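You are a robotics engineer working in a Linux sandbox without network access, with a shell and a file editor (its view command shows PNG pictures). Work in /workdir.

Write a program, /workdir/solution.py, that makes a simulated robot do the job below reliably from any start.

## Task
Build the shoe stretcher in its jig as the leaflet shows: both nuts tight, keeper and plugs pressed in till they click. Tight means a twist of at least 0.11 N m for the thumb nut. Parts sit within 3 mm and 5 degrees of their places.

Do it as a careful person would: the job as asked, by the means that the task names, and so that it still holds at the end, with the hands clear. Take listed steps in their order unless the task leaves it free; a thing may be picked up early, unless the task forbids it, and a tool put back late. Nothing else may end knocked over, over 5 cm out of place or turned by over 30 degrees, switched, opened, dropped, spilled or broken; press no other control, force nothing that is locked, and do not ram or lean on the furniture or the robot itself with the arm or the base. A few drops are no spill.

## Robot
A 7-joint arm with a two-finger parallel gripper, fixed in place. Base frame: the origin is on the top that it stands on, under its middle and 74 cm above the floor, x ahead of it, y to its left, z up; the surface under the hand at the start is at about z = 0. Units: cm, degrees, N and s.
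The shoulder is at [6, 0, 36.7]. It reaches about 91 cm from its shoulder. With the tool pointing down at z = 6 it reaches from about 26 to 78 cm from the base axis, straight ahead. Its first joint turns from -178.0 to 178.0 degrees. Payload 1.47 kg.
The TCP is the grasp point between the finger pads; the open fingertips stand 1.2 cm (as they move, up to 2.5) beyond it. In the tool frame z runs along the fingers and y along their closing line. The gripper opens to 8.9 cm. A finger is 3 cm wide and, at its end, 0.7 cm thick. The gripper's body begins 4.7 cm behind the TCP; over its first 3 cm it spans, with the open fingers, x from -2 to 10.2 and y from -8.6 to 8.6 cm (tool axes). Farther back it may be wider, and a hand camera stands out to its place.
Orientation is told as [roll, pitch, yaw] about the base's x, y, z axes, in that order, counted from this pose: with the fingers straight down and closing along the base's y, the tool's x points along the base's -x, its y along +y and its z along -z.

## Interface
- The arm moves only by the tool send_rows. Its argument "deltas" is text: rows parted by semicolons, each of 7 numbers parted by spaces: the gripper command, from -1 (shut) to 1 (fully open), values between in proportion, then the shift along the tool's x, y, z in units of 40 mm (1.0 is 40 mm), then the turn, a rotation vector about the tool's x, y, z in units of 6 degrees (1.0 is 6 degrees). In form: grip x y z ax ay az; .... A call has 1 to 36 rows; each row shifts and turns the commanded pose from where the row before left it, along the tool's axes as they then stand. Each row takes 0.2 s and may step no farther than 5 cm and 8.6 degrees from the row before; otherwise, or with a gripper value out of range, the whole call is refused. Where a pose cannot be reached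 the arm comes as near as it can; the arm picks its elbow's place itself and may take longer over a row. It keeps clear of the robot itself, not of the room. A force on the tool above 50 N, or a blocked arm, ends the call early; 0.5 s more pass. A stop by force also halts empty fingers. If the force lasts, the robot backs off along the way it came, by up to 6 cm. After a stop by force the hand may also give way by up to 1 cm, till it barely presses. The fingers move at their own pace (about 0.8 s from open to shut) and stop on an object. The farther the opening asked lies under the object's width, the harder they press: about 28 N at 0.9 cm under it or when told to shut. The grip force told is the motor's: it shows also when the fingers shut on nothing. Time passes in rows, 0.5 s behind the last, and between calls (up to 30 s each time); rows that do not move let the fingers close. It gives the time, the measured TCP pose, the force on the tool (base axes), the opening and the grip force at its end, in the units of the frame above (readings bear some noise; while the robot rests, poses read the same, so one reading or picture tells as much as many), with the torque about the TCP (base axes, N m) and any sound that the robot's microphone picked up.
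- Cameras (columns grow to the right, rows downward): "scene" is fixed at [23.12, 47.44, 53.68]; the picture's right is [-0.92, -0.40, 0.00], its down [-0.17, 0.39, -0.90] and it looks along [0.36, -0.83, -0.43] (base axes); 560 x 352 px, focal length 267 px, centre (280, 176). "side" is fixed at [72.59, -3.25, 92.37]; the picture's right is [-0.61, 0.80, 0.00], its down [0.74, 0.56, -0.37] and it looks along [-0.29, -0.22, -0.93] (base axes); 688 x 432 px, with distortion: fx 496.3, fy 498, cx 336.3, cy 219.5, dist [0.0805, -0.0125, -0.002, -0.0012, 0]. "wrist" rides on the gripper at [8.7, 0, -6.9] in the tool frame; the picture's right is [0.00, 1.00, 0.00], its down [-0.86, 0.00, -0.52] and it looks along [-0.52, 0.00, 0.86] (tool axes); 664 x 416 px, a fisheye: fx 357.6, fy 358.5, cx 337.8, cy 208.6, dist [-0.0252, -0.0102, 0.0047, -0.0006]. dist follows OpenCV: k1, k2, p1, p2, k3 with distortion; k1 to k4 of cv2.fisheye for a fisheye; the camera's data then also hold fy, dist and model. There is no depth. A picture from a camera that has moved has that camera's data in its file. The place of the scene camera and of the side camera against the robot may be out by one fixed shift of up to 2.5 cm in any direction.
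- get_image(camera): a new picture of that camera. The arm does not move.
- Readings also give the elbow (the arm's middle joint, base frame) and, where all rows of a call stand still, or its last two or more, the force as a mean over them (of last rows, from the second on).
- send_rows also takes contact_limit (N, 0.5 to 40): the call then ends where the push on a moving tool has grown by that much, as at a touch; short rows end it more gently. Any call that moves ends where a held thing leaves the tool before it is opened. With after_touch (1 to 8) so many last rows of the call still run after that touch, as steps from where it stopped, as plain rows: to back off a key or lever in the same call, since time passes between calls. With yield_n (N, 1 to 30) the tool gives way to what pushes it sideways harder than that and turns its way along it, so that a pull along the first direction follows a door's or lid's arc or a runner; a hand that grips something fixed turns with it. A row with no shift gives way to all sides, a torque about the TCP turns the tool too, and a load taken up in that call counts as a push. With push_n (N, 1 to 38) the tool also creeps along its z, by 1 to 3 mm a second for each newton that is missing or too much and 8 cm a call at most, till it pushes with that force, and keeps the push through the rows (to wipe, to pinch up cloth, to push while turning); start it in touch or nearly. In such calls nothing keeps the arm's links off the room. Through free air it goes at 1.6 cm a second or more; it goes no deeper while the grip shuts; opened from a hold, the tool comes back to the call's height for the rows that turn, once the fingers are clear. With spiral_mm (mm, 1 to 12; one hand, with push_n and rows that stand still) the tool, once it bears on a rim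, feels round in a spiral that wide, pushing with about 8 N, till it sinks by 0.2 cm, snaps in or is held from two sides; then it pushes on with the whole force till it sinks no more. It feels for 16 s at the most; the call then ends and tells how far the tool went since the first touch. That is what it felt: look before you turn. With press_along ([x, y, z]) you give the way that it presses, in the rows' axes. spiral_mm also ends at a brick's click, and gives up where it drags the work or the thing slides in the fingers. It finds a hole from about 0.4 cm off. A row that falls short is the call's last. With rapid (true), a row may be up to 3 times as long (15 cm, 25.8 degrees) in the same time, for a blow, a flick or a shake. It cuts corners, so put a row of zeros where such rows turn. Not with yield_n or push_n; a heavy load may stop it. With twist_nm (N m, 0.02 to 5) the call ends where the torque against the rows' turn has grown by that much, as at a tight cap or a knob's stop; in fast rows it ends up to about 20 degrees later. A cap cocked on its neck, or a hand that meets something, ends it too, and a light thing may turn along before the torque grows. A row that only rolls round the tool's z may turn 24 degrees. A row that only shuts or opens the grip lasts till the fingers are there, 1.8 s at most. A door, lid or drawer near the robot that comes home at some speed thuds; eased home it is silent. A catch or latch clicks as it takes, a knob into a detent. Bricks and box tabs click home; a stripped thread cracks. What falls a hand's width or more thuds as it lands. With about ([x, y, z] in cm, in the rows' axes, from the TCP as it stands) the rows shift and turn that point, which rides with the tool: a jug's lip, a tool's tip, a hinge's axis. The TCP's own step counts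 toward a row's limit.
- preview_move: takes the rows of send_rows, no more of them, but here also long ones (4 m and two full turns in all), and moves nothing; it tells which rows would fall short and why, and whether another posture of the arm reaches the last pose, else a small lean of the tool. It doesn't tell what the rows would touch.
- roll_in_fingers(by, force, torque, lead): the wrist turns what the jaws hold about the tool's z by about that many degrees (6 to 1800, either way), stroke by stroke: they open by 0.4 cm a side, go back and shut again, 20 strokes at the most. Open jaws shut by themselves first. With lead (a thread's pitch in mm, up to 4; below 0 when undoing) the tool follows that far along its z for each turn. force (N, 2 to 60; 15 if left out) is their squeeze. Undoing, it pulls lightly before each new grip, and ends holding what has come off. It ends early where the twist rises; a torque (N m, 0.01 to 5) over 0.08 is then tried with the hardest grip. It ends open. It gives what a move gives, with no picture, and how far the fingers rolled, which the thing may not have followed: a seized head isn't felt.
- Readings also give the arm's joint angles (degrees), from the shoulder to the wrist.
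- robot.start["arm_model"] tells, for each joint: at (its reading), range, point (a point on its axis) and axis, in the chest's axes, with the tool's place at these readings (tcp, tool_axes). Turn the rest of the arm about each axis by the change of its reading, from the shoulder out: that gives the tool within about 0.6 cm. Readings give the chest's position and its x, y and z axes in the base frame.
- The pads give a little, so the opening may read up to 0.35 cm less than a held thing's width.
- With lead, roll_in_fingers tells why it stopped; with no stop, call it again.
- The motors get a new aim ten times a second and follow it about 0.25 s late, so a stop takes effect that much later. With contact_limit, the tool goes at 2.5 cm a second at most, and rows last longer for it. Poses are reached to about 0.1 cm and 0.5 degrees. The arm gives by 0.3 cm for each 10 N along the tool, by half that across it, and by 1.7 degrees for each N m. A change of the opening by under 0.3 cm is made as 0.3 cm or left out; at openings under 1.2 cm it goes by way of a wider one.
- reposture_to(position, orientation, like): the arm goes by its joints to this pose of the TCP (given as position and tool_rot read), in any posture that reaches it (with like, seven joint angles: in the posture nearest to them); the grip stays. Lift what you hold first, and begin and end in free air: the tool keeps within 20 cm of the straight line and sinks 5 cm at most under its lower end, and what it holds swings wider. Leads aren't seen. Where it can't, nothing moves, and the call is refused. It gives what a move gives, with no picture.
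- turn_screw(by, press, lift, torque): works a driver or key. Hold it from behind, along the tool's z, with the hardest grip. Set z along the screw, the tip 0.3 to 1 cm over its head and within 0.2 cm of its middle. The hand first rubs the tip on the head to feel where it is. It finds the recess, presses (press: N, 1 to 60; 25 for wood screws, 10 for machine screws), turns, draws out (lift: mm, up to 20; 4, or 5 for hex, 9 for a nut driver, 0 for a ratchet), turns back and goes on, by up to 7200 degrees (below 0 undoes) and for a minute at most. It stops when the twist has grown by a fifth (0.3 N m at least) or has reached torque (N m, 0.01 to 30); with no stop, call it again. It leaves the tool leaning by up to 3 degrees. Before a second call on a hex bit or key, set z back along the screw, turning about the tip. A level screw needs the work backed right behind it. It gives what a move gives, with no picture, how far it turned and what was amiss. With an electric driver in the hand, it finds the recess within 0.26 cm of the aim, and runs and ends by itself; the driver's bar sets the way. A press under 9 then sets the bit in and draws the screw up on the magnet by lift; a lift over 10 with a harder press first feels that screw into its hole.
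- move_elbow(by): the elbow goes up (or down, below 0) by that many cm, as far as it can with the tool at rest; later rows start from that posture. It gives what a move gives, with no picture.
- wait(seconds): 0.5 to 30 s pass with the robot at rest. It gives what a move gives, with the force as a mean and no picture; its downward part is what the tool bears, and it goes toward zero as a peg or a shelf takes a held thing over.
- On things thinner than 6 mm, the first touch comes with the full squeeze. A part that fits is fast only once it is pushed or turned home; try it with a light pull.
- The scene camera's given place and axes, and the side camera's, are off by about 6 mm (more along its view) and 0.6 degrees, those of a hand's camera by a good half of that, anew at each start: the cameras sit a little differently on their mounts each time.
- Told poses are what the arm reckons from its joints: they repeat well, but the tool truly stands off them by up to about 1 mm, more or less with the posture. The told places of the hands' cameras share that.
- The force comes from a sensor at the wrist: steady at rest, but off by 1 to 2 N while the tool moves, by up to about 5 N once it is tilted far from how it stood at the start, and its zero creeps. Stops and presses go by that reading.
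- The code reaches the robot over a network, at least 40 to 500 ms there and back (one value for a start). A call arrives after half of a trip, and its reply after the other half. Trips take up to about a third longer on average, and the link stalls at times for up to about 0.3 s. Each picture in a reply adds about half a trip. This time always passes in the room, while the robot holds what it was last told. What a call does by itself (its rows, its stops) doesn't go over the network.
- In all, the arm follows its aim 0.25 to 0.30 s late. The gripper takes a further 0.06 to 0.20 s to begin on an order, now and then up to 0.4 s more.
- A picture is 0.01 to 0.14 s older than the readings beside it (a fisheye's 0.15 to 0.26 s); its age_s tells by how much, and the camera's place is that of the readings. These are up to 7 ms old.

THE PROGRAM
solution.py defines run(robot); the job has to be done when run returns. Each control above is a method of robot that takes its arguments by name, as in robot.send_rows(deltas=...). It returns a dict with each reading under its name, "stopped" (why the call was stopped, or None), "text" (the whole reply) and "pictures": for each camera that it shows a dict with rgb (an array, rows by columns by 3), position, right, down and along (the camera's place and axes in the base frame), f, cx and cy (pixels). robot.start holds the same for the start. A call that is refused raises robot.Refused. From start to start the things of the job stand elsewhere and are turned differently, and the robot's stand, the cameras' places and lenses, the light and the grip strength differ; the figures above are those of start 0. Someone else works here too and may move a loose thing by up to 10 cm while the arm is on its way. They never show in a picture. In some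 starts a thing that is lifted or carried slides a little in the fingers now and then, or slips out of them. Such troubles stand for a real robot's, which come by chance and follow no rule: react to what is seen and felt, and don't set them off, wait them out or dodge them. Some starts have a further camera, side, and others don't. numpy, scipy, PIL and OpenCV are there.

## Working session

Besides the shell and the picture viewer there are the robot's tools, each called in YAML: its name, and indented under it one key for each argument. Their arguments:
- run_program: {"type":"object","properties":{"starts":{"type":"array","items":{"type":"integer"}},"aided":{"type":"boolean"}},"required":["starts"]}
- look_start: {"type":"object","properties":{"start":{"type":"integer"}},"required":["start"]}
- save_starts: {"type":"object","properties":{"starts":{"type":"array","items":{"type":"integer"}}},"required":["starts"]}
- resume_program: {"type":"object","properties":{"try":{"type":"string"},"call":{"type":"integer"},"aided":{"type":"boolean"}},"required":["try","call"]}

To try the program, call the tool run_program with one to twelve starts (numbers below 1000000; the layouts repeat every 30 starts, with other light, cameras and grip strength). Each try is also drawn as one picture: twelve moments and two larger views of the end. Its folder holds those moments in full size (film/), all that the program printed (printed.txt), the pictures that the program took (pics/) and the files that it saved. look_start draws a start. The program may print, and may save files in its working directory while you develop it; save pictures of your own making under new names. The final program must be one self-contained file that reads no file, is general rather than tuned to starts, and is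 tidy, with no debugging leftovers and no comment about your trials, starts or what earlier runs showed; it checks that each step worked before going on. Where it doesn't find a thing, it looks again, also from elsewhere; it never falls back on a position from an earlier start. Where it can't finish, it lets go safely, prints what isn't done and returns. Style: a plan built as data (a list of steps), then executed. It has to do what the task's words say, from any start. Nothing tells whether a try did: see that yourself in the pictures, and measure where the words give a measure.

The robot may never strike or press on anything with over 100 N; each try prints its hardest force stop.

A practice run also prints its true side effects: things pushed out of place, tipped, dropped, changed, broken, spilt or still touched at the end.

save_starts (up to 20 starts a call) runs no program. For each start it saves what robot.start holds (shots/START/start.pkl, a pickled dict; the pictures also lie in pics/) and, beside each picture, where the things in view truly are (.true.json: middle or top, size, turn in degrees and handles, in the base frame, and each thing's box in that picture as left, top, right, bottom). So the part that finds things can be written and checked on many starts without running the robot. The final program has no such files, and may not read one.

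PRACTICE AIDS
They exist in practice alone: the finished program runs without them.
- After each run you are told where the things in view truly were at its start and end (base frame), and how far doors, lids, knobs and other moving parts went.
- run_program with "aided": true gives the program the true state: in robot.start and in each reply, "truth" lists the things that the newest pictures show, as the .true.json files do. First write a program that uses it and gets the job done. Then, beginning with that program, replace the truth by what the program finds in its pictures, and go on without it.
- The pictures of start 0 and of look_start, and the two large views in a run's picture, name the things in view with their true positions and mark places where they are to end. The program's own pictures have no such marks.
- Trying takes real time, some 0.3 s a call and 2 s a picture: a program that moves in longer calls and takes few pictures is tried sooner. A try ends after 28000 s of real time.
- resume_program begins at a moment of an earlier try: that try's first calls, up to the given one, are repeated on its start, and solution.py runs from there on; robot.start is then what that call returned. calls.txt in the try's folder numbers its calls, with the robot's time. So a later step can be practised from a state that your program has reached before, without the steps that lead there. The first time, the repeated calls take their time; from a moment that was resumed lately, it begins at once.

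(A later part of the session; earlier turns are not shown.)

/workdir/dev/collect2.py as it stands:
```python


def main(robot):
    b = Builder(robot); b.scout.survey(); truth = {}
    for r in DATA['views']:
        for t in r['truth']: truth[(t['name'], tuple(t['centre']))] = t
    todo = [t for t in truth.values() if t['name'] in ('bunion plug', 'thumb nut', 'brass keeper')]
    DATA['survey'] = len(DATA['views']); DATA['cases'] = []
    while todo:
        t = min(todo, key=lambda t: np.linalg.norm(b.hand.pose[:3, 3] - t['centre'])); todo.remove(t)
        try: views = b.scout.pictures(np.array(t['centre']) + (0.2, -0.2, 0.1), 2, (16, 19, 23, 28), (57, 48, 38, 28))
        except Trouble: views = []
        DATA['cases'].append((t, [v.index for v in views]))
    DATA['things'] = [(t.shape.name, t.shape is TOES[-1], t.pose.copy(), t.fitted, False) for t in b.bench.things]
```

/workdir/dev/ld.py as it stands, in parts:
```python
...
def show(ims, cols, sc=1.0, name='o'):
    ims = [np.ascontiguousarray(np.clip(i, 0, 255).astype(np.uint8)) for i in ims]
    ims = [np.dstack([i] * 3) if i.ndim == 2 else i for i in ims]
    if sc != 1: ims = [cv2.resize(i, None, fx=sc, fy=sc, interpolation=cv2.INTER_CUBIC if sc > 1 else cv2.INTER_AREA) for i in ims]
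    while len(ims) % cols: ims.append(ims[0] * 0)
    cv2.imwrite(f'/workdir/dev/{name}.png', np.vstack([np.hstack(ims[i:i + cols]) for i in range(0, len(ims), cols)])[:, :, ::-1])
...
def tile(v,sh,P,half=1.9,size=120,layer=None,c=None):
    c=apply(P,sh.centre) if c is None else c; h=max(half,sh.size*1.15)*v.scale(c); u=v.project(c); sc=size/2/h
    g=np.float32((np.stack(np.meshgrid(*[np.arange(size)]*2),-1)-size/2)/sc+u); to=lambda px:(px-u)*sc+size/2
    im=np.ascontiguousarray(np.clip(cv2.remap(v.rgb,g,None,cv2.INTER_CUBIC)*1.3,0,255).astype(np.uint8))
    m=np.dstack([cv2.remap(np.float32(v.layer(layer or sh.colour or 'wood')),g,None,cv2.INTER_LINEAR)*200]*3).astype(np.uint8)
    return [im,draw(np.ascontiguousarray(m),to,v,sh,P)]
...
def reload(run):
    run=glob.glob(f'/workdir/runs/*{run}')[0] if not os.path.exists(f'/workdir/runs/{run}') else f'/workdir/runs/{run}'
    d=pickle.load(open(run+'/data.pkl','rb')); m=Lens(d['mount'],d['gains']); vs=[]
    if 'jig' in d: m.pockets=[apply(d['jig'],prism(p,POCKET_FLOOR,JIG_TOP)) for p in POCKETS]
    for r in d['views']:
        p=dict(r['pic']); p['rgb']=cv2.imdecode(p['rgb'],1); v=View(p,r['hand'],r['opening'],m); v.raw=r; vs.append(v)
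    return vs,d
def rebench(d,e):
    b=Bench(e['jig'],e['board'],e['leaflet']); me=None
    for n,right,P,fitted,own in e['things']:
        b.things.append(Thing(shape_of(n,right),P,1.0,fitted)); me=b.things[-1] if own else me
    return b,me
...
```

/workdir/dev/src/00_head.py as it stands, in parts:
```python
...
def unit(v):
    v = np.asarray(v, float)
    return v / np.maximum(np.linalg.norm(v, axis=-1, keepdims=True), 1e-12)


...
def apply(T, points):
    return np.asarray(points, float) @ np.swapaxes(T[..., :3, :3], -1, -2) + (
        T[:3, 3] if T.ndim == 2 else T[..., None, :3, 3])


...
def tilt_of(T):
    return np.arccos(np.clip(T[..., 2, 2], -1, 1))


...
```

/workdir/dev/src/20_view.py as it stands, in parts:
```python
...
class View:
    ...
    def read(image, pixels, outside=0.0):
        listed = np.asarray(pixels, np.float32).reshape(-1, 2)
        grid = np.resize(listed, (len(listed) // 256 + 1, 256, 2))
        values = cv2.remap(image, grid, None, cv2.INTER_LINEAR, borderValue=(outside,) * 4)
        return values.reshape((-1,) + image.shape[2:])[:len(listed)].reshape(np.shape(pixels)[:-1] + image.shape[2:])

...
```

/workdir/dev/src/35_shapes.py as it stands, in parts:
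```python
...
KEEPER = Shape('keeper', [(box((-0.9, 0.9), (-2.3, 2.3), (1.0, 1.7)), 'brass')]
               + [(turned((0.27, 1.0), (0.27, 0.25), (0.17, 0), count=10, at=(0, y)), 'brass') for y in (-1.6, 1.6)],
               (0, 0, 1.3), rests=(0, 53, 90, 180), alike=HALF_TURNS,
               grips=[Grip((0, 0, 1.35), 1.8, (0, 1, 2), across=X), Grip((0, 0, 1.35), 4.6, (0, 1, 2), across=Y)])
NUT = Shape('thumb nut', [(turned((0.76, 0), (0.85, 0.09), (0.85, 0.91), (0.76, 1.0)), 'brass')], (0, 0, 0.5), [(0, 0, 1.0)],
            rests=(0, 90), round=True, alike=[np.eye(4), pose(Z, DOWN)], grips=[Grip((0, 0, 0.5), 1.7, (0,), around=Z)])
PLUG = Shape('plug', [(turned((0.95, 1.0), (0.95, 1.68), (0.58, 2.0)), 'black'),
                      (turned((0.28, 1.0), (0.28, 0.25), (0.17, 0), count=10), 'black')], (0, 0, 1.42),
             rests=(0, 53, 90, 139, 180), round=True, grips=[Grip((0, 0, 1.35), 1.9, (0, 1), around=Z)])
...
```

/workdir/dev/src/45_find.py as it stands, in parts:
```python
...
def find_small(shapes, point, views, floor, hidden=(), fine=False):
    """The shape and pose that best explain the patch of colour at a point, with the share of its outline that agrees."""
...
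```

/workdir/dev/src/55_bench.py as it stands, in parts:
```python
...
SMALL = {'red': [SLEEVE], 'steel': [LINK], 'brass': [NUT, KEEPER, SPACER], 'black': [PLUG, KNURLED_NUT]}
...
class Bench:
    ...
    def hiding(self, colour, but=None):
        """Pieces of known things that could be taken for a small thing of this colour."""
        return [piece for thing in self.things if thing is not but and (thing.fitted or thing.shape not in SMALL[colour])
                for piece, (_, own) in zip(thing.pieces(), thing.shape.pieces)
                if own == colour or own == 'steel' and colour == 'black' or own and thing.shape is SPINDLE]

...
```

```bash
cd /workdir/dev
cat > t_fine.py <<'E'
exec(open('/workdir/dev/ld.py').read())
NM={'bunion plug':PLUG,'thumb nut':NUT,'brass keeper':KEEPER}
def cases(only=''):
    for run in sorted(glob.glob('/workdir/runs/013_*')):
        vs,d=reload(run.split('/')[-1]); b,_=rebench(d,d)
        for t,idx in d['cases']:
            if only in t['name'] and idx:
                tt=[u for u in vs[idx[-1]].raw['truth'] if u['centre']==t['centre']]
                if tt: yield run.split('start')[-1],b,t,[vs[k] for k in idx]
if __name__=='__main__':
  ims=[]; n=bad=0; E=[]; t0=time.time()
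  for r,b,t,cv in cases(sys.argv[1]):
    sh0=NM[t['name']]; c0=np.array(t['centre'])
    sh,P,a=find_small(SMALL[sh0.colour],c0+[.3,-.2,.2],cv,b.floor,b.hiding(sh0.colour),True); n+=1
    if sh is None: print(r,t,'NONE'); continue
    c=apply(P,(sh.points.min(0)+sh.points.max(0))/2); tl=np.degrees(tilt_of(P))
    if sh is NUT: tl=min(tl,180-tl); t=dict(t,tilt=min(t['tilt'],180-t['tilt']))
    wrong=sh is not sh0 or abs(tl-t['tilt'])>10 or np.linalg.norm(c-c0)>.25
    if wrong or 'all' in sys.argv:
        bad+=wrong; print(r,sh.name,(c-c0).round(2),'a%.2f tilt %d/%d'%(a,tl,t['tilt']),'slants',[int(np.degrees(np.arccos(unit(v.eye-c0)[2]))) for v in cv],'apart',int(np.degrees(np.arccos(unit(cv[0].eye-c0)@unit(cv[-1].eye-c0)))),'d',[int(np.linalg.norm(v.eye-c0)) for v in cv])
        for v in (cv+cv)[:2]: ims+=tile(v,sh,P,c=c0)
    if not wrong: E.append(np.r_[c-c0,a])
  print(bad,'of',n,'mean',np.mean(E,0),'sd',np.std(E,0),'mina',np.min(E,0)[3],'%.0fs'%(time.time()-t0))
  if ims: show(ims[:96],12)
E
python t_fine.py plug
```

```text
11 plug [-0.01  0.21  0.06] a0.62 tilt 89/0 slants [56, 56] apart 81 d [16, 16]
11 plug [-1.31  0.12  2.38] a0.30 tilt 139/0 slants [56, 56] apart 72 d [16, 22]
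11 {'name': 'bunion plug', 'centre': [47.1, 1.7, 2.1], 'size': [1.9, 1.9, 2.0], 'yaw': -45.0, 'tilt': 0, 'foot_top_z': [1.1, 3.1]} NONE
11 {'name': 'bunion plug', 'centre': [36.3, 9.1, 1.8], 'size': [1.9, 1.9, 2.0], 'yaw': -170.0, 'tilt': 0, 'foot_top_z': [0.8, 2.8]} NONE
14 plug [ 0.05 -0.23 -0.02] a0.48 tilt 38/0 slants [57, 56] apart 82 d [16, 15]
14 plug [0.02 0.09 0.9 ] a0.38 tilt 139/0 slants [55, 57] apart 72 d [15, 16]
14 plug [0.05 0.06 0.  ] a0.52 tilt 34/0 slants [55, 57] apart 111 d [15, 16]
15 plug [ 0.05  0.69 -0.09] a0.52 tilt 89/0 slants [56, 56] apart 81 d [16, 16]
15 {'name': 'bunion plug', 'centre': [60.5, 30.7, 1.0], 'size': [1.9, 1.9, 2.0], 'yaw': -167.0, 'tilt': 0, 'foot_top_z': [0.0, 2.0]} NONE
15 {'name': 'bunion plug', 'centre': [22.3, 31.9, 1.1], 'size': [1.9, 1.9, 2.0], 'yaw': 167.0, 'tilt': 147, 'foot_top_z': [-0.3, 2.5]} NONE
15 {'name': 'bunion plug', 'centre': [13.7, 38.4, 1.8], 'size': [1.9, 1.9, 2.0], 'yaw': 33.0, 'tilt': 0, 'foot_top_z': [0.8, 2.8]} NONE
19 {'name': 'bunion plug', 'centre': [57.1, 31.2, 1.0], 'size': [1.9, 1.9, 2.0], 'yaw': -33.0, 'tilt': 0, 'foot_top_z': [0.0, 2.0]} NONE
19 {'name': 'bunion plug', 'centre': [53.2, 42.6, 1.8], 'size': [1.9, 1.9, 2.0], 'yaw': 19.0, 'tilt': 0, 'foot_top_z': [0.8, 2.8]} NONE
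19 plug [ 0.17 -0.02  0.03] a0.44 tilt 34/0 slants [56, 56] apart 71 d [16, 16]
20 plug [-0.01 -0.02  0.02] a0.63 tilt 21/0 slants [58, 29] apart 74 d [15, 15]
20 {'name': 'bunion plug', 'centre': [37.7, 71.0, 1.0], 'size': [1.9, 1.9, 2.0], 'yaw': 32.0, 'tilt': 0, 'foot_top_z': [0.0, 2.0]} NONE
24 {'name': 'bunion plug', 'centre': [34.9, 31.6, 0.9], 'size': [1.9, 1.9, 2.0], 'yaw': 152.0, 'tilt': 93, 'foot_top_z': [-0.4, 2.2]} NONE
24 plug [0.14 0.14 0.99] a0.33 tilt 139/0 slants [57, 56] apart 83 d [16, 15]
27 {'name': 'bunion plug', 'centre': [55.4, 1.7, 1.8], 'size': [1.9, 1.9, 2.0], 'yaw': -69.0, 'tilt': 0, 'foot_top_z': [0.8, 2.8]} NONE
27 plug [-0.04 -0.22 -0.15] a0.62 tilt 53/50 slants [57, 56] apart 73 d [15, 15]
28 {'name': 'bunion plug', 'centre': [59.5, 6.0, 1.8], 'size': [1.9, 1.9, 2.0], 'yaw': -37.0, 'tilt': 0, 'foot_top_z': [0.8, 2.8]} NONE
28 plug [-0.26 -0.2  -0.39] a0.49 tilt 53/171 slants [56, 56] apart 73 d [15, 15]
28 plug [ 0.12 -0.51  0.07] a0.54 tilt 138/171 slants [56, 56] apart 73 d [15, 22]
28 {'name': 'bunion plug', 'centre': [25.8, -10.1, 1.0], 'size': [1.9, 1.9, 2.0], 'yaw': -45.0, 'tilt': 171, 'foot_top_z': [-0.2, 2.2]} NONE
3 plug [ 0.17 -0.04  0.04] a0.54 tilt 41/0 slants [57, 57] apart 73 d [15, 15]
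3 {'name': 'bunion plug', 'centre': [64.9, -35.8, 1.0], 'size': [1.9, 1.9, 2.0], 'yaw': 174.0, 'tilt': 171, 'foot_top_z': [-0.2, 2.2]} NONE
3 knurled nut [-1.35 -1.45  0.65] a0.24 tilt 0/6 slants [57, 57] apart 102 d [15, 18]
3 {'name': 'bunion plug', 'centre': [12.2, -43.0, 1.0], 'size': [1.9, 1.9, 2.0], 'yaw': 33.0, 'tilt': 0, 'foot_top_z': [0.0, 2.0]} NONE
6 plug [0.05 0.35 0.71] a0.48 tilt 138/0 slants [56, 57] apart 74 d [15, 15]
6 plug [-0.01  0.05 -0.04] a0.55 tilt 32/0 slants [57, 57] apart 103 d [15, 18]
6 {'name': 'bunion plug', 'centre': [41.0, -14.4, 1.0], 'size': [1.9, 1.9, 2.0], 'yaw': -123.0, 'tilt': 0, 'foot_top_z': [0.0, 2.0]} NONE
8 {'name': 'bunion plug', 'centre': [27.1, -26.9, 1.0], 'size': [1.9, 1.9, 2.0], 'yaw': 88.0, 'tilt': 96, 'foot_top_z': [-0.2, 2.1]} NONE
8 {'name': 'bunion plug', 'centre': [26.9, -32.9, 0.9], 'size': [1.9, 1.9, 2.0], 'yaw': 87.0, 'tilt': 93, 'foot_top_z': [-0.5, 2.3]} NONE
8 plug [0.48 0.16 0.15] a0.40 tilt 28/50 slants [55, 55] apart 72 d [14, 21]
8 {'name': 'bunion plug', 'centre': [32.9, -1.0, 1.0], 'size': [1.9, 1.9, 2.0], 'yaw': 69.0, 'tilt': 180, 'foot_top_z': [0.0, 2.0]} NONE
17 of 43 mean [ 0.02   0.043 -0.078  0.651] sd [0.06  0.061 0.056 0.07 ] mina 0.5637265094746492 7s
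```

View /workdir/dev/o.png

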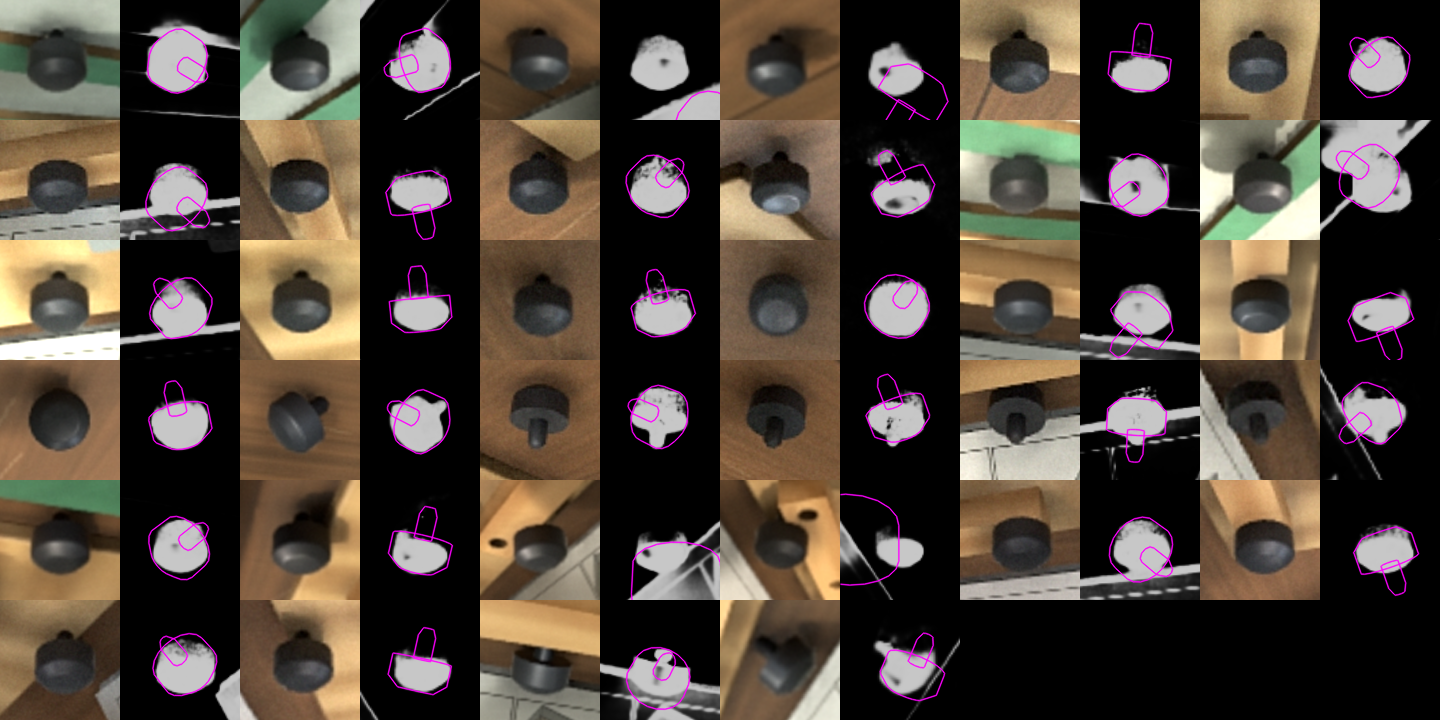

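```bash
cd /workdir; wc -l dev/src/*.py dev/*.py; ls runs
```

```text
   105 dev/src/00_head.py
    65 dev/src/10_arm.py
   163 dev/src/20_view.py
    98 dev/src/30_jig.py
   130 dev/src/35_shapes.py
    95 dev/src/40_space.py
   334 dev/src/45_find.py
   134 dev/src/50_hand.py
   113 dev/src/55_bench.py
   145 dev/src/60_grasp.py
   123 dev/src/70_eye.py
   238 dev/src/80_build.py
    44 dev/base.py
    11 dev/c1.py
    13 dev/c2.py
    35 dev/c3.py
    57 dev/collect.py
    14 dev/collect2.py
    94 dev/debug.py
     7 dev/fits.py
    67 dev/jigfit.py
    21 dev/lay.py
    86 dev/ld.py
    15 dev/leaf.py
    14 dev/m2.py
    23 dev/m3.py
    10 dev/m4.py
     8 dev/m5.py
    12 dev/m6.py
    11 dev/m7.py
    39 dev/m_toe.py
    13 dev/mm.py
    11 dev/mont.py
     3 dev/pics.py
    26 dev/t_big.py
    24 dev/t_fine.py
    17 dev/t_ik.py
     8 dev/t_l.py
     4 dev/t_n.py
     4 dev/t_plan.py
    22 dev/t_s2.py
    17 dev/t_s3.py
     9 dev/t_small.py
    39 dev/vt.py
  2521 total
003_start5
004_start21
005_start19
005_start27
006_start27
007_start28
007_start3
008_start12
008_start20
008_start6
008_start8
009_start10
009_start11
009_start14
009_start15
009_start16
009_start19
009_start8
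009_start9
010_start1
010_start2
011_start1
011_start4
012_start1
012_start4
013_start11
013_start14
013_start15
013_start19
013_start20
013_start24
013_start27
013_start28
013_start3
013_start6
013_start8
```

```bash
cd /workdir; cat dev/src/00_head.py dev/src/10_arm.py dev/src/20_view.py dev/src/30_jig.py
```

```text
"""Builds the shoe stretcher in its jig. Units: cm, N and, inside the program, radians."""
import math
from dataclasses import dataclass, field

import cv2
import numpy as np
from scipy import ndimage
from scipy.optimize import least_squares
from scipy.spatial.transform import Rotation

X, Y, Z = np.eye(3)
DOWN = np.diag([-1.0, 1.0, -1.0])
rad = np.radians


class Trouble(Exception):
    """A step did not work as planned."""


def unit(v):
    v = np.asarray(v, float)
    return v / np.maximum(np.linalg.norm(v, axis=-1, keepdims=True), 1e-12)


def turn(rotvec):
    return Rotation.from_rotvec(rotvec).as_matrix()


def turn_of(matrix):
    return Rotation.from_matrix(matrix).as_rotvec()


def wrap(angle):
    return (angle + np.pi) % (2 * np.pi) - np.pi


def pose(position=(0, 0, 0), rotation=np.eye(3)):
    """A 4 x 4 pose, or a stack of them."""
    position, rotation = np.asarray(position, float), np.asarray(rotation, float)
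    out = np.zeros(np.broadcast_shapes(position.shape[:-1], rotation.shape[:-2]) + (4, 4))
    out[..., :3, :3], out[..., :3, 3], out[..., 3, 3] = rotation, position, 1.0
    return out


def flat(x, y, z=0.0, yaw=0.0):
    return pose((x, y, z), turn(Z * yaw))


def inv(T):
    back = np.swapaxes(T[..., :3, :3], -1, -2)
    return pose(-(back @ T[..., :3, 3:])[..., 0], back)


def apply(T, points):
    return np.asarray(points, float) @ np.swapaxes(T[..., :3, :3], -1, -2) + (
        T[:3, 3] if T.ndim == 2 else T[..., None, :3, 3])


def shifted(T, by):
    return pose(T[..., :3, 3] + by, T[..., :3, :3])


def yaw_of(T):
    return np.arctan2(T[..., 1, 0], T[..., 0, 0])


def tilt_of(T):
    return np.arccos(np.clip(T[..., 2, 2], -1, 1))


def gap(A, B):
    """Distance and angle between two poses."""
    return np.linalg.norm(A[:3, 3] - B[:3, 3]), np.linalg.norm(turn_of(A[:3, :3].T @ B[:3, :3]))


def between(A, B, share):
    """Poses on the straight way from A to B."""
    share = np.asarray(share, float)[:, None]
    return pose(A[:3, 3] + share * (B[:3, 3] - A[:3, 3]), A[:3, :3] @ turn(share * turn_of(A[:3, :3].T @ B[:3, :3])))


def hand_axes(yaw, pitch=0.0, roll=0.0):
    """Tool axes: fingers down, pitched (above 0 lifts the camera), rolled, then turned about the vertical."""
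    yaw, pitch, roll = (np.asarray(a, float)[..., None] for a in (yaw, pitch, roll))
    return turn(yaw * Z) @ turn(roll * X) @ turn(pitch * Y) @ DOWN


def box(x, y, z):
    return np.array([(a, b, c) for a in x for b in y for c in z], float)


def ring(radius, z, count=16, at=(0, 0)):
    angle = np.arange(count) * 2 * np.pi / count
    return np.c_[at[0] + radius * np.cos(angle), at[1] + radius * np.sin(angle), np.full(count, z)]


def prism(polygon, low, high):
    return np.array([(x, y, z) for z in (low, high) for x, y in np.asarray(polygon)[:, :2]], float)


def turned(*levels, count=20, at=(0, 0)):
    """A round piece about an upright axis, from (radius, z) pairs."""
    return np.concatenate([ring(radius * 1.005, z, count, at) for radius, z in levels])


# ---------------------------------------------------------------- the arm

FULL_OPENING = 8.89
PLATE = ((-13.7, 13.9), (-13.0, 21.7), (7.3, 10.1))
CAMERA_MOUNT = pose((8.65, 0, -6.87), [[0, -0.8563, -0.5165], [1, 0, 0], [0, -0.5165, 0.8563]])


def tip_depth(opening):
    """How far the fingertips stand beyond the TCP at an opening."""
    swing = np.arcsin(0.6448 - (FULL_OPENING - opening) / 11.0)
    return 5.5 * np.cos(swing) - 3.0


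class Chain:
    """The arm's kinematics, for many postures at a time."""

    def __init__(self, start):
        model = start['arm_model']
        chest = np.array(start['chest position'], float)
        self.rest = rad(model['at'])
        self.low, self.high = rad(model['range']).T
        self.points = np.array(model['point']) + chest
        self.axes = unit(model['axis'])
        self.tool = pose(np.array(model['tcp']) + chest, turn(turn_of(np.array(model['tool_axes']).T)))
        self.shoulder = self.points[0]
        self.cross = np.array([np.cross(np.eye(3), a) for a in self.axes])

    def forward(self, q):
        """Tool poses, and the joints' points and axes."""
        R, t = np.broadcast_to(np.eye(3), (len(q), 3, 3)), np.zeros((len(q), 3))
        points, axes = np.empty((len(q), 7, 3)), np.empty((len(q), 7, 3))
        sin, cos = np.sin(q - self.rest), np.cos(q - self.rest)
        for j, K in enumerate(self.cross):
            points[:, j], axes[:, j] = R @ self.points[j] + t, R @ self.axes[j]
            R = R @ (np.eye(3) + sin[:, j, None, None] * K + (1 - cos[:, j, None, None]) * (K @ K))
            t = points[:, j] - R @ self.points[j]
        return pose(t, R) @ self.tool, points, axes

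    def azimuth(self, T):
        return np.arctan2(T[..., 1, 3] - self.shoulder[1], T[..., 0, 3] - self.shoulder[0])

    def solve(self, goals, seed=None, rounds=24):
        """Elbow-up postures for tool poses, and whether each is reached with room to spare in the joints."""
        if seed is None:
            wrist = shifted(goals, -20 * goals[:, :3, 2])
            q = np.tile(rad([0, 20, 0, 120, 0, 45, 0]), (len(goals), 1))
            q[:, 0] = self.azimuth(wrist)
            q[:, 6] = wrap(q[:, 0] - np.arctan2(-goals[:, 0, 1], goals[:, 1, 1]) + np.pi)
        else:
            q = np.array(np.broadcast_to(seed, (len(goals), 7)))
        damping = np.diag([1, 1, 40, 1, 1, 1, 1]) * 1.5
        for _ in range(rounds):
            T, points, axes = self.forward(q)
            miss = np.c_[goals[:, :3, 3] - T[:, :3, 3], 20 * turn_of(goals[:, :3, :3] @ np.swapaxes(T[:, :3, :3], 1, 2))]
            Jt = np.concatenate([np.cross(axes, T[:, None, :3, 3] - points), 20 * axes], 2)
            pull = (Jt @ miss[..., None])[..., 0]
            pull[:, 2] -= 0.3 * damping[2, 2] * q[:, 2]
            step = np.linalg.solve(Jt @ np.swapaxes(Jt, 1, 2) + damping, pull[..., None])[..., 0]
            q = q + step * np.minimum(1, 0.5 / np.maximum(abs(step).max(1, keepdims=True), 1e-9))
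            q[:, 6] = wrap(q[:, 6])
            q[:, :6] = np.clip(q[:, :6], np.maximum(self.low, rad([-175, -116, -175, 30, -175, -95, -175]))[:6], self.high[:6])
        spare = np.minimum(q - self.low, self.high - q)
        return q, (np.linalg.norm(miss, axis=1) < 0.15) & (spare.min(1) > rad(6))


# ---------------------------------------------------------------- pictures

def soft(value):
    return 0.5 + 0.5 * np.tanh(0.5 * value)


@dataclass
class Lens:
    """What all pictures share: the camera's place on the tool, gains that undo its colour cast, the grey pockets."""
    mount: np.ndarray = field(default_factory=CAMERA_MOUNT.copy)
    gains: np.ndarray = field(default_factory=lambda: np.ones(3, np.float32))
    pockets: list = field(default_factory=list)


class View:
    """One picture of the wrist camera."""

    def __init__(self, picture, hand, opening, lens):
        self.rgb = np.asarray(picture['rgb'], np.float32)
        self.focal = np.array([picture['f'], picture.get('fy', picture['f'])])
        self.centre = np.array([picture['cx'], picture['cy']])
        self.dist = np.asarray(picture['dist'], float)
        self.hand, self.opening, self.lens = hand, opening, lens
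        self.size = np.array(self.rgb.shape[1::-1])
        self.cache = {}

    @property
    def camera(self):
        return self.hand @ self.lens.mount

    @property
    def eye(self):
        return self.camera[:3, 3]

    def bend(self, angle):
        a2, k = angle * angle, self.dist
        return 1 + a2 * (k[0] + a2 * (k[1] + a2 * (k[2] + a2 * k[3])))

    def project(self, points):
        camera = self.camera
        local = (points - camera[:3, 3]) @ camera[:3, :3]
        radius = np.maximum(np.hypot(local[..., 0], local[..., 1]), 1e-9)
        angle = np.minimum(np.arctan2(radius, local[..., 2]), 1.35)
        return self.centre + self.focal * local[..., :2] * (angle * self.bend(angle) / radius)[..., None]

    def rays(self, pixels):
        m = (np.asarray(pixels, float) - self.centre) / self.focal
        bent = np.maximum(np.linalg.norm(m, axis=-1), 1e-9)
        angle = bent
        for _ in range(6):
            angle = bent / self.bend(angle)
        return np.concatenate([m * (np.sin(angle) / bent)[..., None], np.cos(angle)[..., None]], -1) @ self.camera[:3, :3].T

    def at_height(self, pixels, z):
        rays = self.rays(pixels)
        return self.eye + rays * ((z - self.eye[2]) / np.minimum(rays[..., 2], -1e-3))[..., None]

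    @staticmethod
    def read(image, pixels, outside=0.0):
        listed = np.asarray(pixels, np.float32).reshape(-1, 2)
        grid = np.resize(listed, (len(listed) // 256 + 1, 256, 2))
        values = cv2.remap(image, grid, None, cv2.INTER_LINEAR, borderValue=(outside,) * 4)
        return values.reshape((-1,) + image.shape[2:])[:len(listed)].reshape(np.shape(pixels)[:-1] + image.shape[2:])

    def mask(self, pieces, grow=0):
        """1 where the picture shows any of these convex pieces."""
        mask, axis = np.zeros(self.rgb.shape[:2], np.uint8), self.camera[:3, 2]
        for piece in pieces:
            if (unit(piece - self.eye) @ axis).max() > 0.3:
                cv2.fillConvexPoly(mask, np.int32(16 * cv2.convexHull(np.float32(self.project(piece)))), 1, shift=4)
        return cv2.dilate(mask, np.ones((2 * grow + 1,) * 2, np.uint8))

    @property
    def clear(self):
        """1 where the picture shows the room and not the fingers or the lens's rim."""
        if 'clear' not in self.cache:
            disc = cv2.circle(np.zeros(self.rgb.shape[:2], np.uint8), np.int32(self.centre).tolist(), int(self.focal[0]), 1, -1)
            fingers = self.mask([apply(self.hand, piece) for piece in finger_pieces(self.opening)], 2)
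            self.cache['clear'] = np.float32(cv2.erode(disc, np.ones((5, 5), np.uint8), borderValue=0) > fingers)
        return self.cache['clear']

    def sees(self, points):
        return (self.read(self.clear, self.project(points)) > 0.99) & ~behind_stand(self.eye, points)

    @property
    def green(self):
        if 'green' not in self.cache:
            self.cache['green'] = self.rgb @ np.float32([-0.385, 1, -0.615])
        return self.cache['green']

    def layer(self, name):
        """For each pixel: how well it fits a material's colour, its log brightness, or how much it is a dark spot."""
        if name not in self.cache:
            rgb = cv2.GaussianBlur(self.rgb, (0, 0), 0.7)
            r, light, b = cv2.split(np.log(rgb * self.lens.gains + 4))
            redder, warmer = r - light, light - b
            grey = soft((0.18 - np.hypot(redder, warmer + 0.03)) / 0.025)
            glare = soft((rgb[..., 1] - 238) / 3) * np.maximum(soft((rgb[..., 2] - 222) / 4), soft((warmer - 0.42) / 0.02))
            bright = np.log(rgb @ np.float32([0.5, 0.4, 0.1]) + 10)
            blurs = [cv2.GaussianBlur(bright, (0, 0), s) for s in (0.9, 1.5, 2.5, 4.2, 7.0)]
            spot = np.max([wide - fine for fine, wide in zip(blurs, blurs[2:])], 0)
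            dark, steel = soft((4.85 - light) / 0.07), np.maximum(grey * soft((light - 3.9) / 0.08), glare)
            if self.lens.pockets:
                pocket = self.mask(self.lens.pockets, 2) > 0
                size = int(np.clip(2.8 * self.scale(self.lens.pockets[0].mean(0)), 9, 91)) | 1
                shade = cv2.morphologyEx(light, cv2.MORPH_BLACKHAT, np.ones((size, size), np.uint8))
                dark, steel = np.where(pocket, soft((shade - 0.33) / 0.05), dark), np.where(pocket, 0.45 * steel, steel)
            self.cache.update(
                edge=np.minimum(np.hypot(*np.gradient(blurs[0])) / 0.08, 1),
                bright=bright, spot=np.clip(spot / 0.25, 0, 1), black=grey * dark, steel=steel,
                brass=np.maximum(soft((warmer - 0.52 - 0.3 * np.maximum(0, 4.4 - light)) / 0.035), 0.7 * glare),
                red=soft((redder - warmer - 0.27) / 0.035) * soft((redder - 0.3) / 0.03),
                wood=soft((light - 4.72) / 0.12 + np.minimum(0.035 - redder + warmer, 0.1) / 0.025)
                * soft((redder - 0.07) / 0.015) * soft((0.52 - warmer) / 0.03))
        return self.cache[name]

    def value(self, name, points, unseen=0.0):
        return np.where(self.sees(points), self.read(self.layer(name), self.project(points)), unseen)

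    def scale(self, point):
        """Pixels to a cm at a point."""
        return self.focal[0] / np.linalg.norm(point - self.eye, axis=-1)


def behind_stand(eye, points):
    """Whether the robot's plate hides points from an eye."""
    hidden = False
    for z in (PLATE[2][0], PLATE[2][1]):
        share = np.clip((z - points[..., 2:]) / np.maximum(eye[2] - points[..., 2:], 1e-3), 0, 1)
        x, y, _ = np.moveaxis(points + share * (eye - points), -1, 0)
        hidden = hidden | (x > PLATE[0][0]) & (x < PLATE[0][1]) & (y > PLATE[1][0]) & (y < PLATE[1][1])
    return hidden


def finger_pieces(opening):
    """Convex pieces that cover the fingers and their links, in the tool frame."""
    half, tip = opening / 2, tip_depth(opening)
    pieces = [box((-1.5, 1.5), (half, half + 0.7), (tip, tip - 4.6)),
              box((-0.9, 0.9), (half, half + 1.45), (tip - 1.5, tip - 4.6)),
              np.r_[box((-1.6, 1.6), (half + 0.2, half + 2.2), (tip - 3.9, tip - 6.5)),
                    box((-1.6, 1.6), (half + 0.2, half + 4.6), (tip - 5.6, tip - 6.5))]]
    return [piece * (1, side, 1) for piece in pieces for side in (1, -1)]


def steepest(view, image, pixels, normals, reach):
    """Offsets along the normals to where the image falls fastest, and how fast it falls there."""
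    steps = np.arange(-reach - 1, reach + 1.1, 0.5)
    line = pixels[:, None] + steps[:, None] * normals[:, None]
    fall = -2 * ndimage.gaussian_filter1d(view.read(image, line), 1.5, axis=1, order=1, mode='nearest')
    best = np.clip((fall * (1 - 0.3 * (steps / reach) ** 2)).argmax(1), 1, len(steps) - 2)
    before, peak, after = (fall[np.arange(len(fall)), best + k] for k in (-1, 0, 1))
    offset = steps[best] + np.clip(0.25 * (before - after) / np.minimum(before - 2 * peak + after, -1e-6), -0.5, 0.5)
    return offset, np.where(abs(offset) < reach, peak, 0.0)


def image_normals(view, points, tangents, outward):
    """Pixels of edge points, and the unit normals of their edges there, pointing outward."""
    pixels = view.project(points)
    along = view.project(points + 0.02 * tangents) - pixels
    normals = unit(np.stack([along[:, 1], -along[:, 0]], 1))
    return pixels, normals * np.sign(((view.project(points + 0.02 * outward) - pixels) * normals).sum(1))[:, None]


# ---------------------------------------------------------------- the jig, and the camera's mount

JIG_TOP, POCKET_FLOOR = 1.6, 1.2
JIG_GREEN = np.array([82, 125, 102])
JIG_OUTLINE = np.array([(-17, -6), (17, -6), (17, 6), (-17, 6)], float)
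TOE_POCKET = np.array([(-1.57, 0.82), (15.05, 0.82), (15.02, 1.36), (14.25, 2.64), (13.52, 3.34), (12.46, 3.94),
                       (11.42, 4.27), (10.44, 4.45), (8.82, 4.57), (7.26, 4.54), (2.24, 3.99), (-1.57, 3.56)])
HEEL_POCKET = np.array([(-10.02, -2.77), (-10.02, 2.77), (-12.7, 2.77), (-13.46, 2.62), (-14.1, 2.35), (-14.9, 1.65),
                        (-15.3, 1.02), (-15.52, 0), (-15.3, -1.02), (-14.9, -1.65), (-14.1, -2.35), (-13.46, -2.62),
                        (-12.7, -2.77)])
POCKETS = [TOE_POCKET, TOE_POCKET[::-1] * (1, -1), HEEL_POCKET]


def along_polygon(polygon, step):
    """Points on a counter-clockwise polygon, with their tangents and outward normals, at z = 0."""
    points, tangents = [], []
    for a, b in zip(polygon, np.roll(polygon, -1, 0)):
        count = max(1, int(np.linalg.norm(b - a) / step))
        points += [a + (b - a) * (k + 0.5) / count for k in range(count)]
        tangents += [unit(b - a)] * count
    points, tangents = (np.c_[np.array(v), np.zeros(len(v))] for v in (points, tangents))
    return points, tangents, np.cross(tangents, Z)


JIG_EDGES = [np.concatenate(v) for v in zip(along_polygon(JIG_OUTLINE, 0.4),
                                            *(along_polygon(p[::-1], 0.4) for p in POCKETS))]


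def spot_jig(views):
    """The jig's rough pose, by matching its green top in the pictures; None if they don't show it."""
    scale, corner = 1.5, np.array([-40.0, -90.0])
    grid = np.stack(np.meshgrid(np.arange(220), np.arange(270)), -1) / scale + corner
    grid = np.concatenate([grid, np.full(grid.shape[:2] + (1,), JIG_TOP)], -1)
    votes, seen = 0.0, 1e-3
    for view in views:
        pixels = view.project(grid)
        clear = view.read(view.clear, pixels)
        votes = votes + clear * view.read(np.float32(view.green > 0.065 * view.rgb.sum(2) + 2), pixels)
        seen = seen + clear
    green = np.float32(np.where(seen > 0.5, 2 * votes / seen - 1, 0))
    best = (0.0, None)
    for yaw in rad(np.arange(0, 360, 3)):
        kernel = np.zeros((65, 65), np.float32)
        for polygon, value in [(JIG_OUTLINE * (1.12, 1.35), -1), (JIG_OUTLINE, 1)] + [(p, -1) for p in POCKETS]:
            corners = polygon @ turn(Z * yaw)[:2, :2].T * scale + 32
            cv2.fillPoly(kernel, [np.int32(corners * 16)], value, shift=4)
        kernel = np.where(kernel > 0, 0.5 / (kernel > 0).sum(), 0.5 * kernel / (kernel < 0).sum())
        _, score, _, (col, row) = cv2.minMaxLoc(cv2.filter2D(green, -1, np.float32(kernel), borderType=cv2.BORDER_CONSTANT))
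        if score > best[0]:
            best = score, flat(*grid[row, col, :2], 0, yaw)
    return best[1] if best[0] > 0.55 else None


def fit_jig(views, jig, reaches, mount=None):
    """Fits the jig's pose to its edges in the pictures; and with it the camera's mount, in place, if that is given."""
    points, tangents, outward = JIG_EDGES
    points = points + Z * JIG_TOP
    state = np.r_[jig[:2, 3], yaw_of(jig)]
    usual, spread = state, np.array([0.3, 0.3, 0.003])
    if mount is not None:
        state = np.r_[state, mount[:3, 3] - CAMERA_MOUNT[:3, 3], turn_of(CAMERA_MOUNT[:3, :3].T @ mount[:3, :3])]
        usual, spread = np.r_[usual, np.zeros(6)], np.r_[9, 9, 9, [0.35] * 3, [rad(0.35)] * 3]

    def placed(values):
        if mount is not None:
            mount[:] = pose(CAMERA_MOUNT[:3, 3] + values[3:6], CAMERA_MOUNT[:3, :3] @ turn(values[6:]))
        return flat(values[0], values[1], 0, values[2])

    def misses(values):
        T = placed(values)
        return np.concatenate([((view.project(apply(T, model)) - pixels) * normals).sum(1)
                               for view, model, pixels, normals in marks] + [3 * (values - usual) / spread])

    for reach in reaches:
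        jig, marks = placed(state), []
        for view in views:
            world = apply(jig, points)
            pixels, normals = image_normals(view, world, tangents @ jig[:3, :3].T, outward @ jig[:3, :3].T)
            span = max(2.5, reach * view.focal[0] / np.linalg.norm(view.eye - jig[:3, 3]))
            offset, fall = steepest(view, view.green, pixels, normals, span)
            good = view.sees(world) & (fall > max(1.5, 0.4 * np.percentile(fall, 70)))
            marks.append((view, points[good], (pixels + offset[:, None] * normals)[good], normals[good]))
        state = least_squares(misses, state, loss='soft_l1', f_scale=0.4, x_scale='jac', max_nfev=12).x
    return placed(state)


def calibrate(views, jig, lens):
    """Sets the camera's mount by the jig's edges and its gains by the jig's green; gives the jig's pose."""
    jig = fit_jig(views, jig, (1.3, 0.8, 0.4, 0.25, 0.15, 0.15), lens.mount)
    patch = apply(jig, box(np.arange(-9, -2, 0.7), np.arange(-5, 5.5), [JIG_TOP]))
    green = np.concatenate([view.read(view.rgb, view.project(patch))[view.sees(patch)] for view in views])
    lens.gains = np.float32(JIG_GREEN / np.median(green, 0))
    lens.pockets = [apply(jig, prism(pocket, POCKET_FLOOR, JIG_TOP)) for pocket in POCKETS]
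    for view in views:
        view.cache.clear()
    return jig
```

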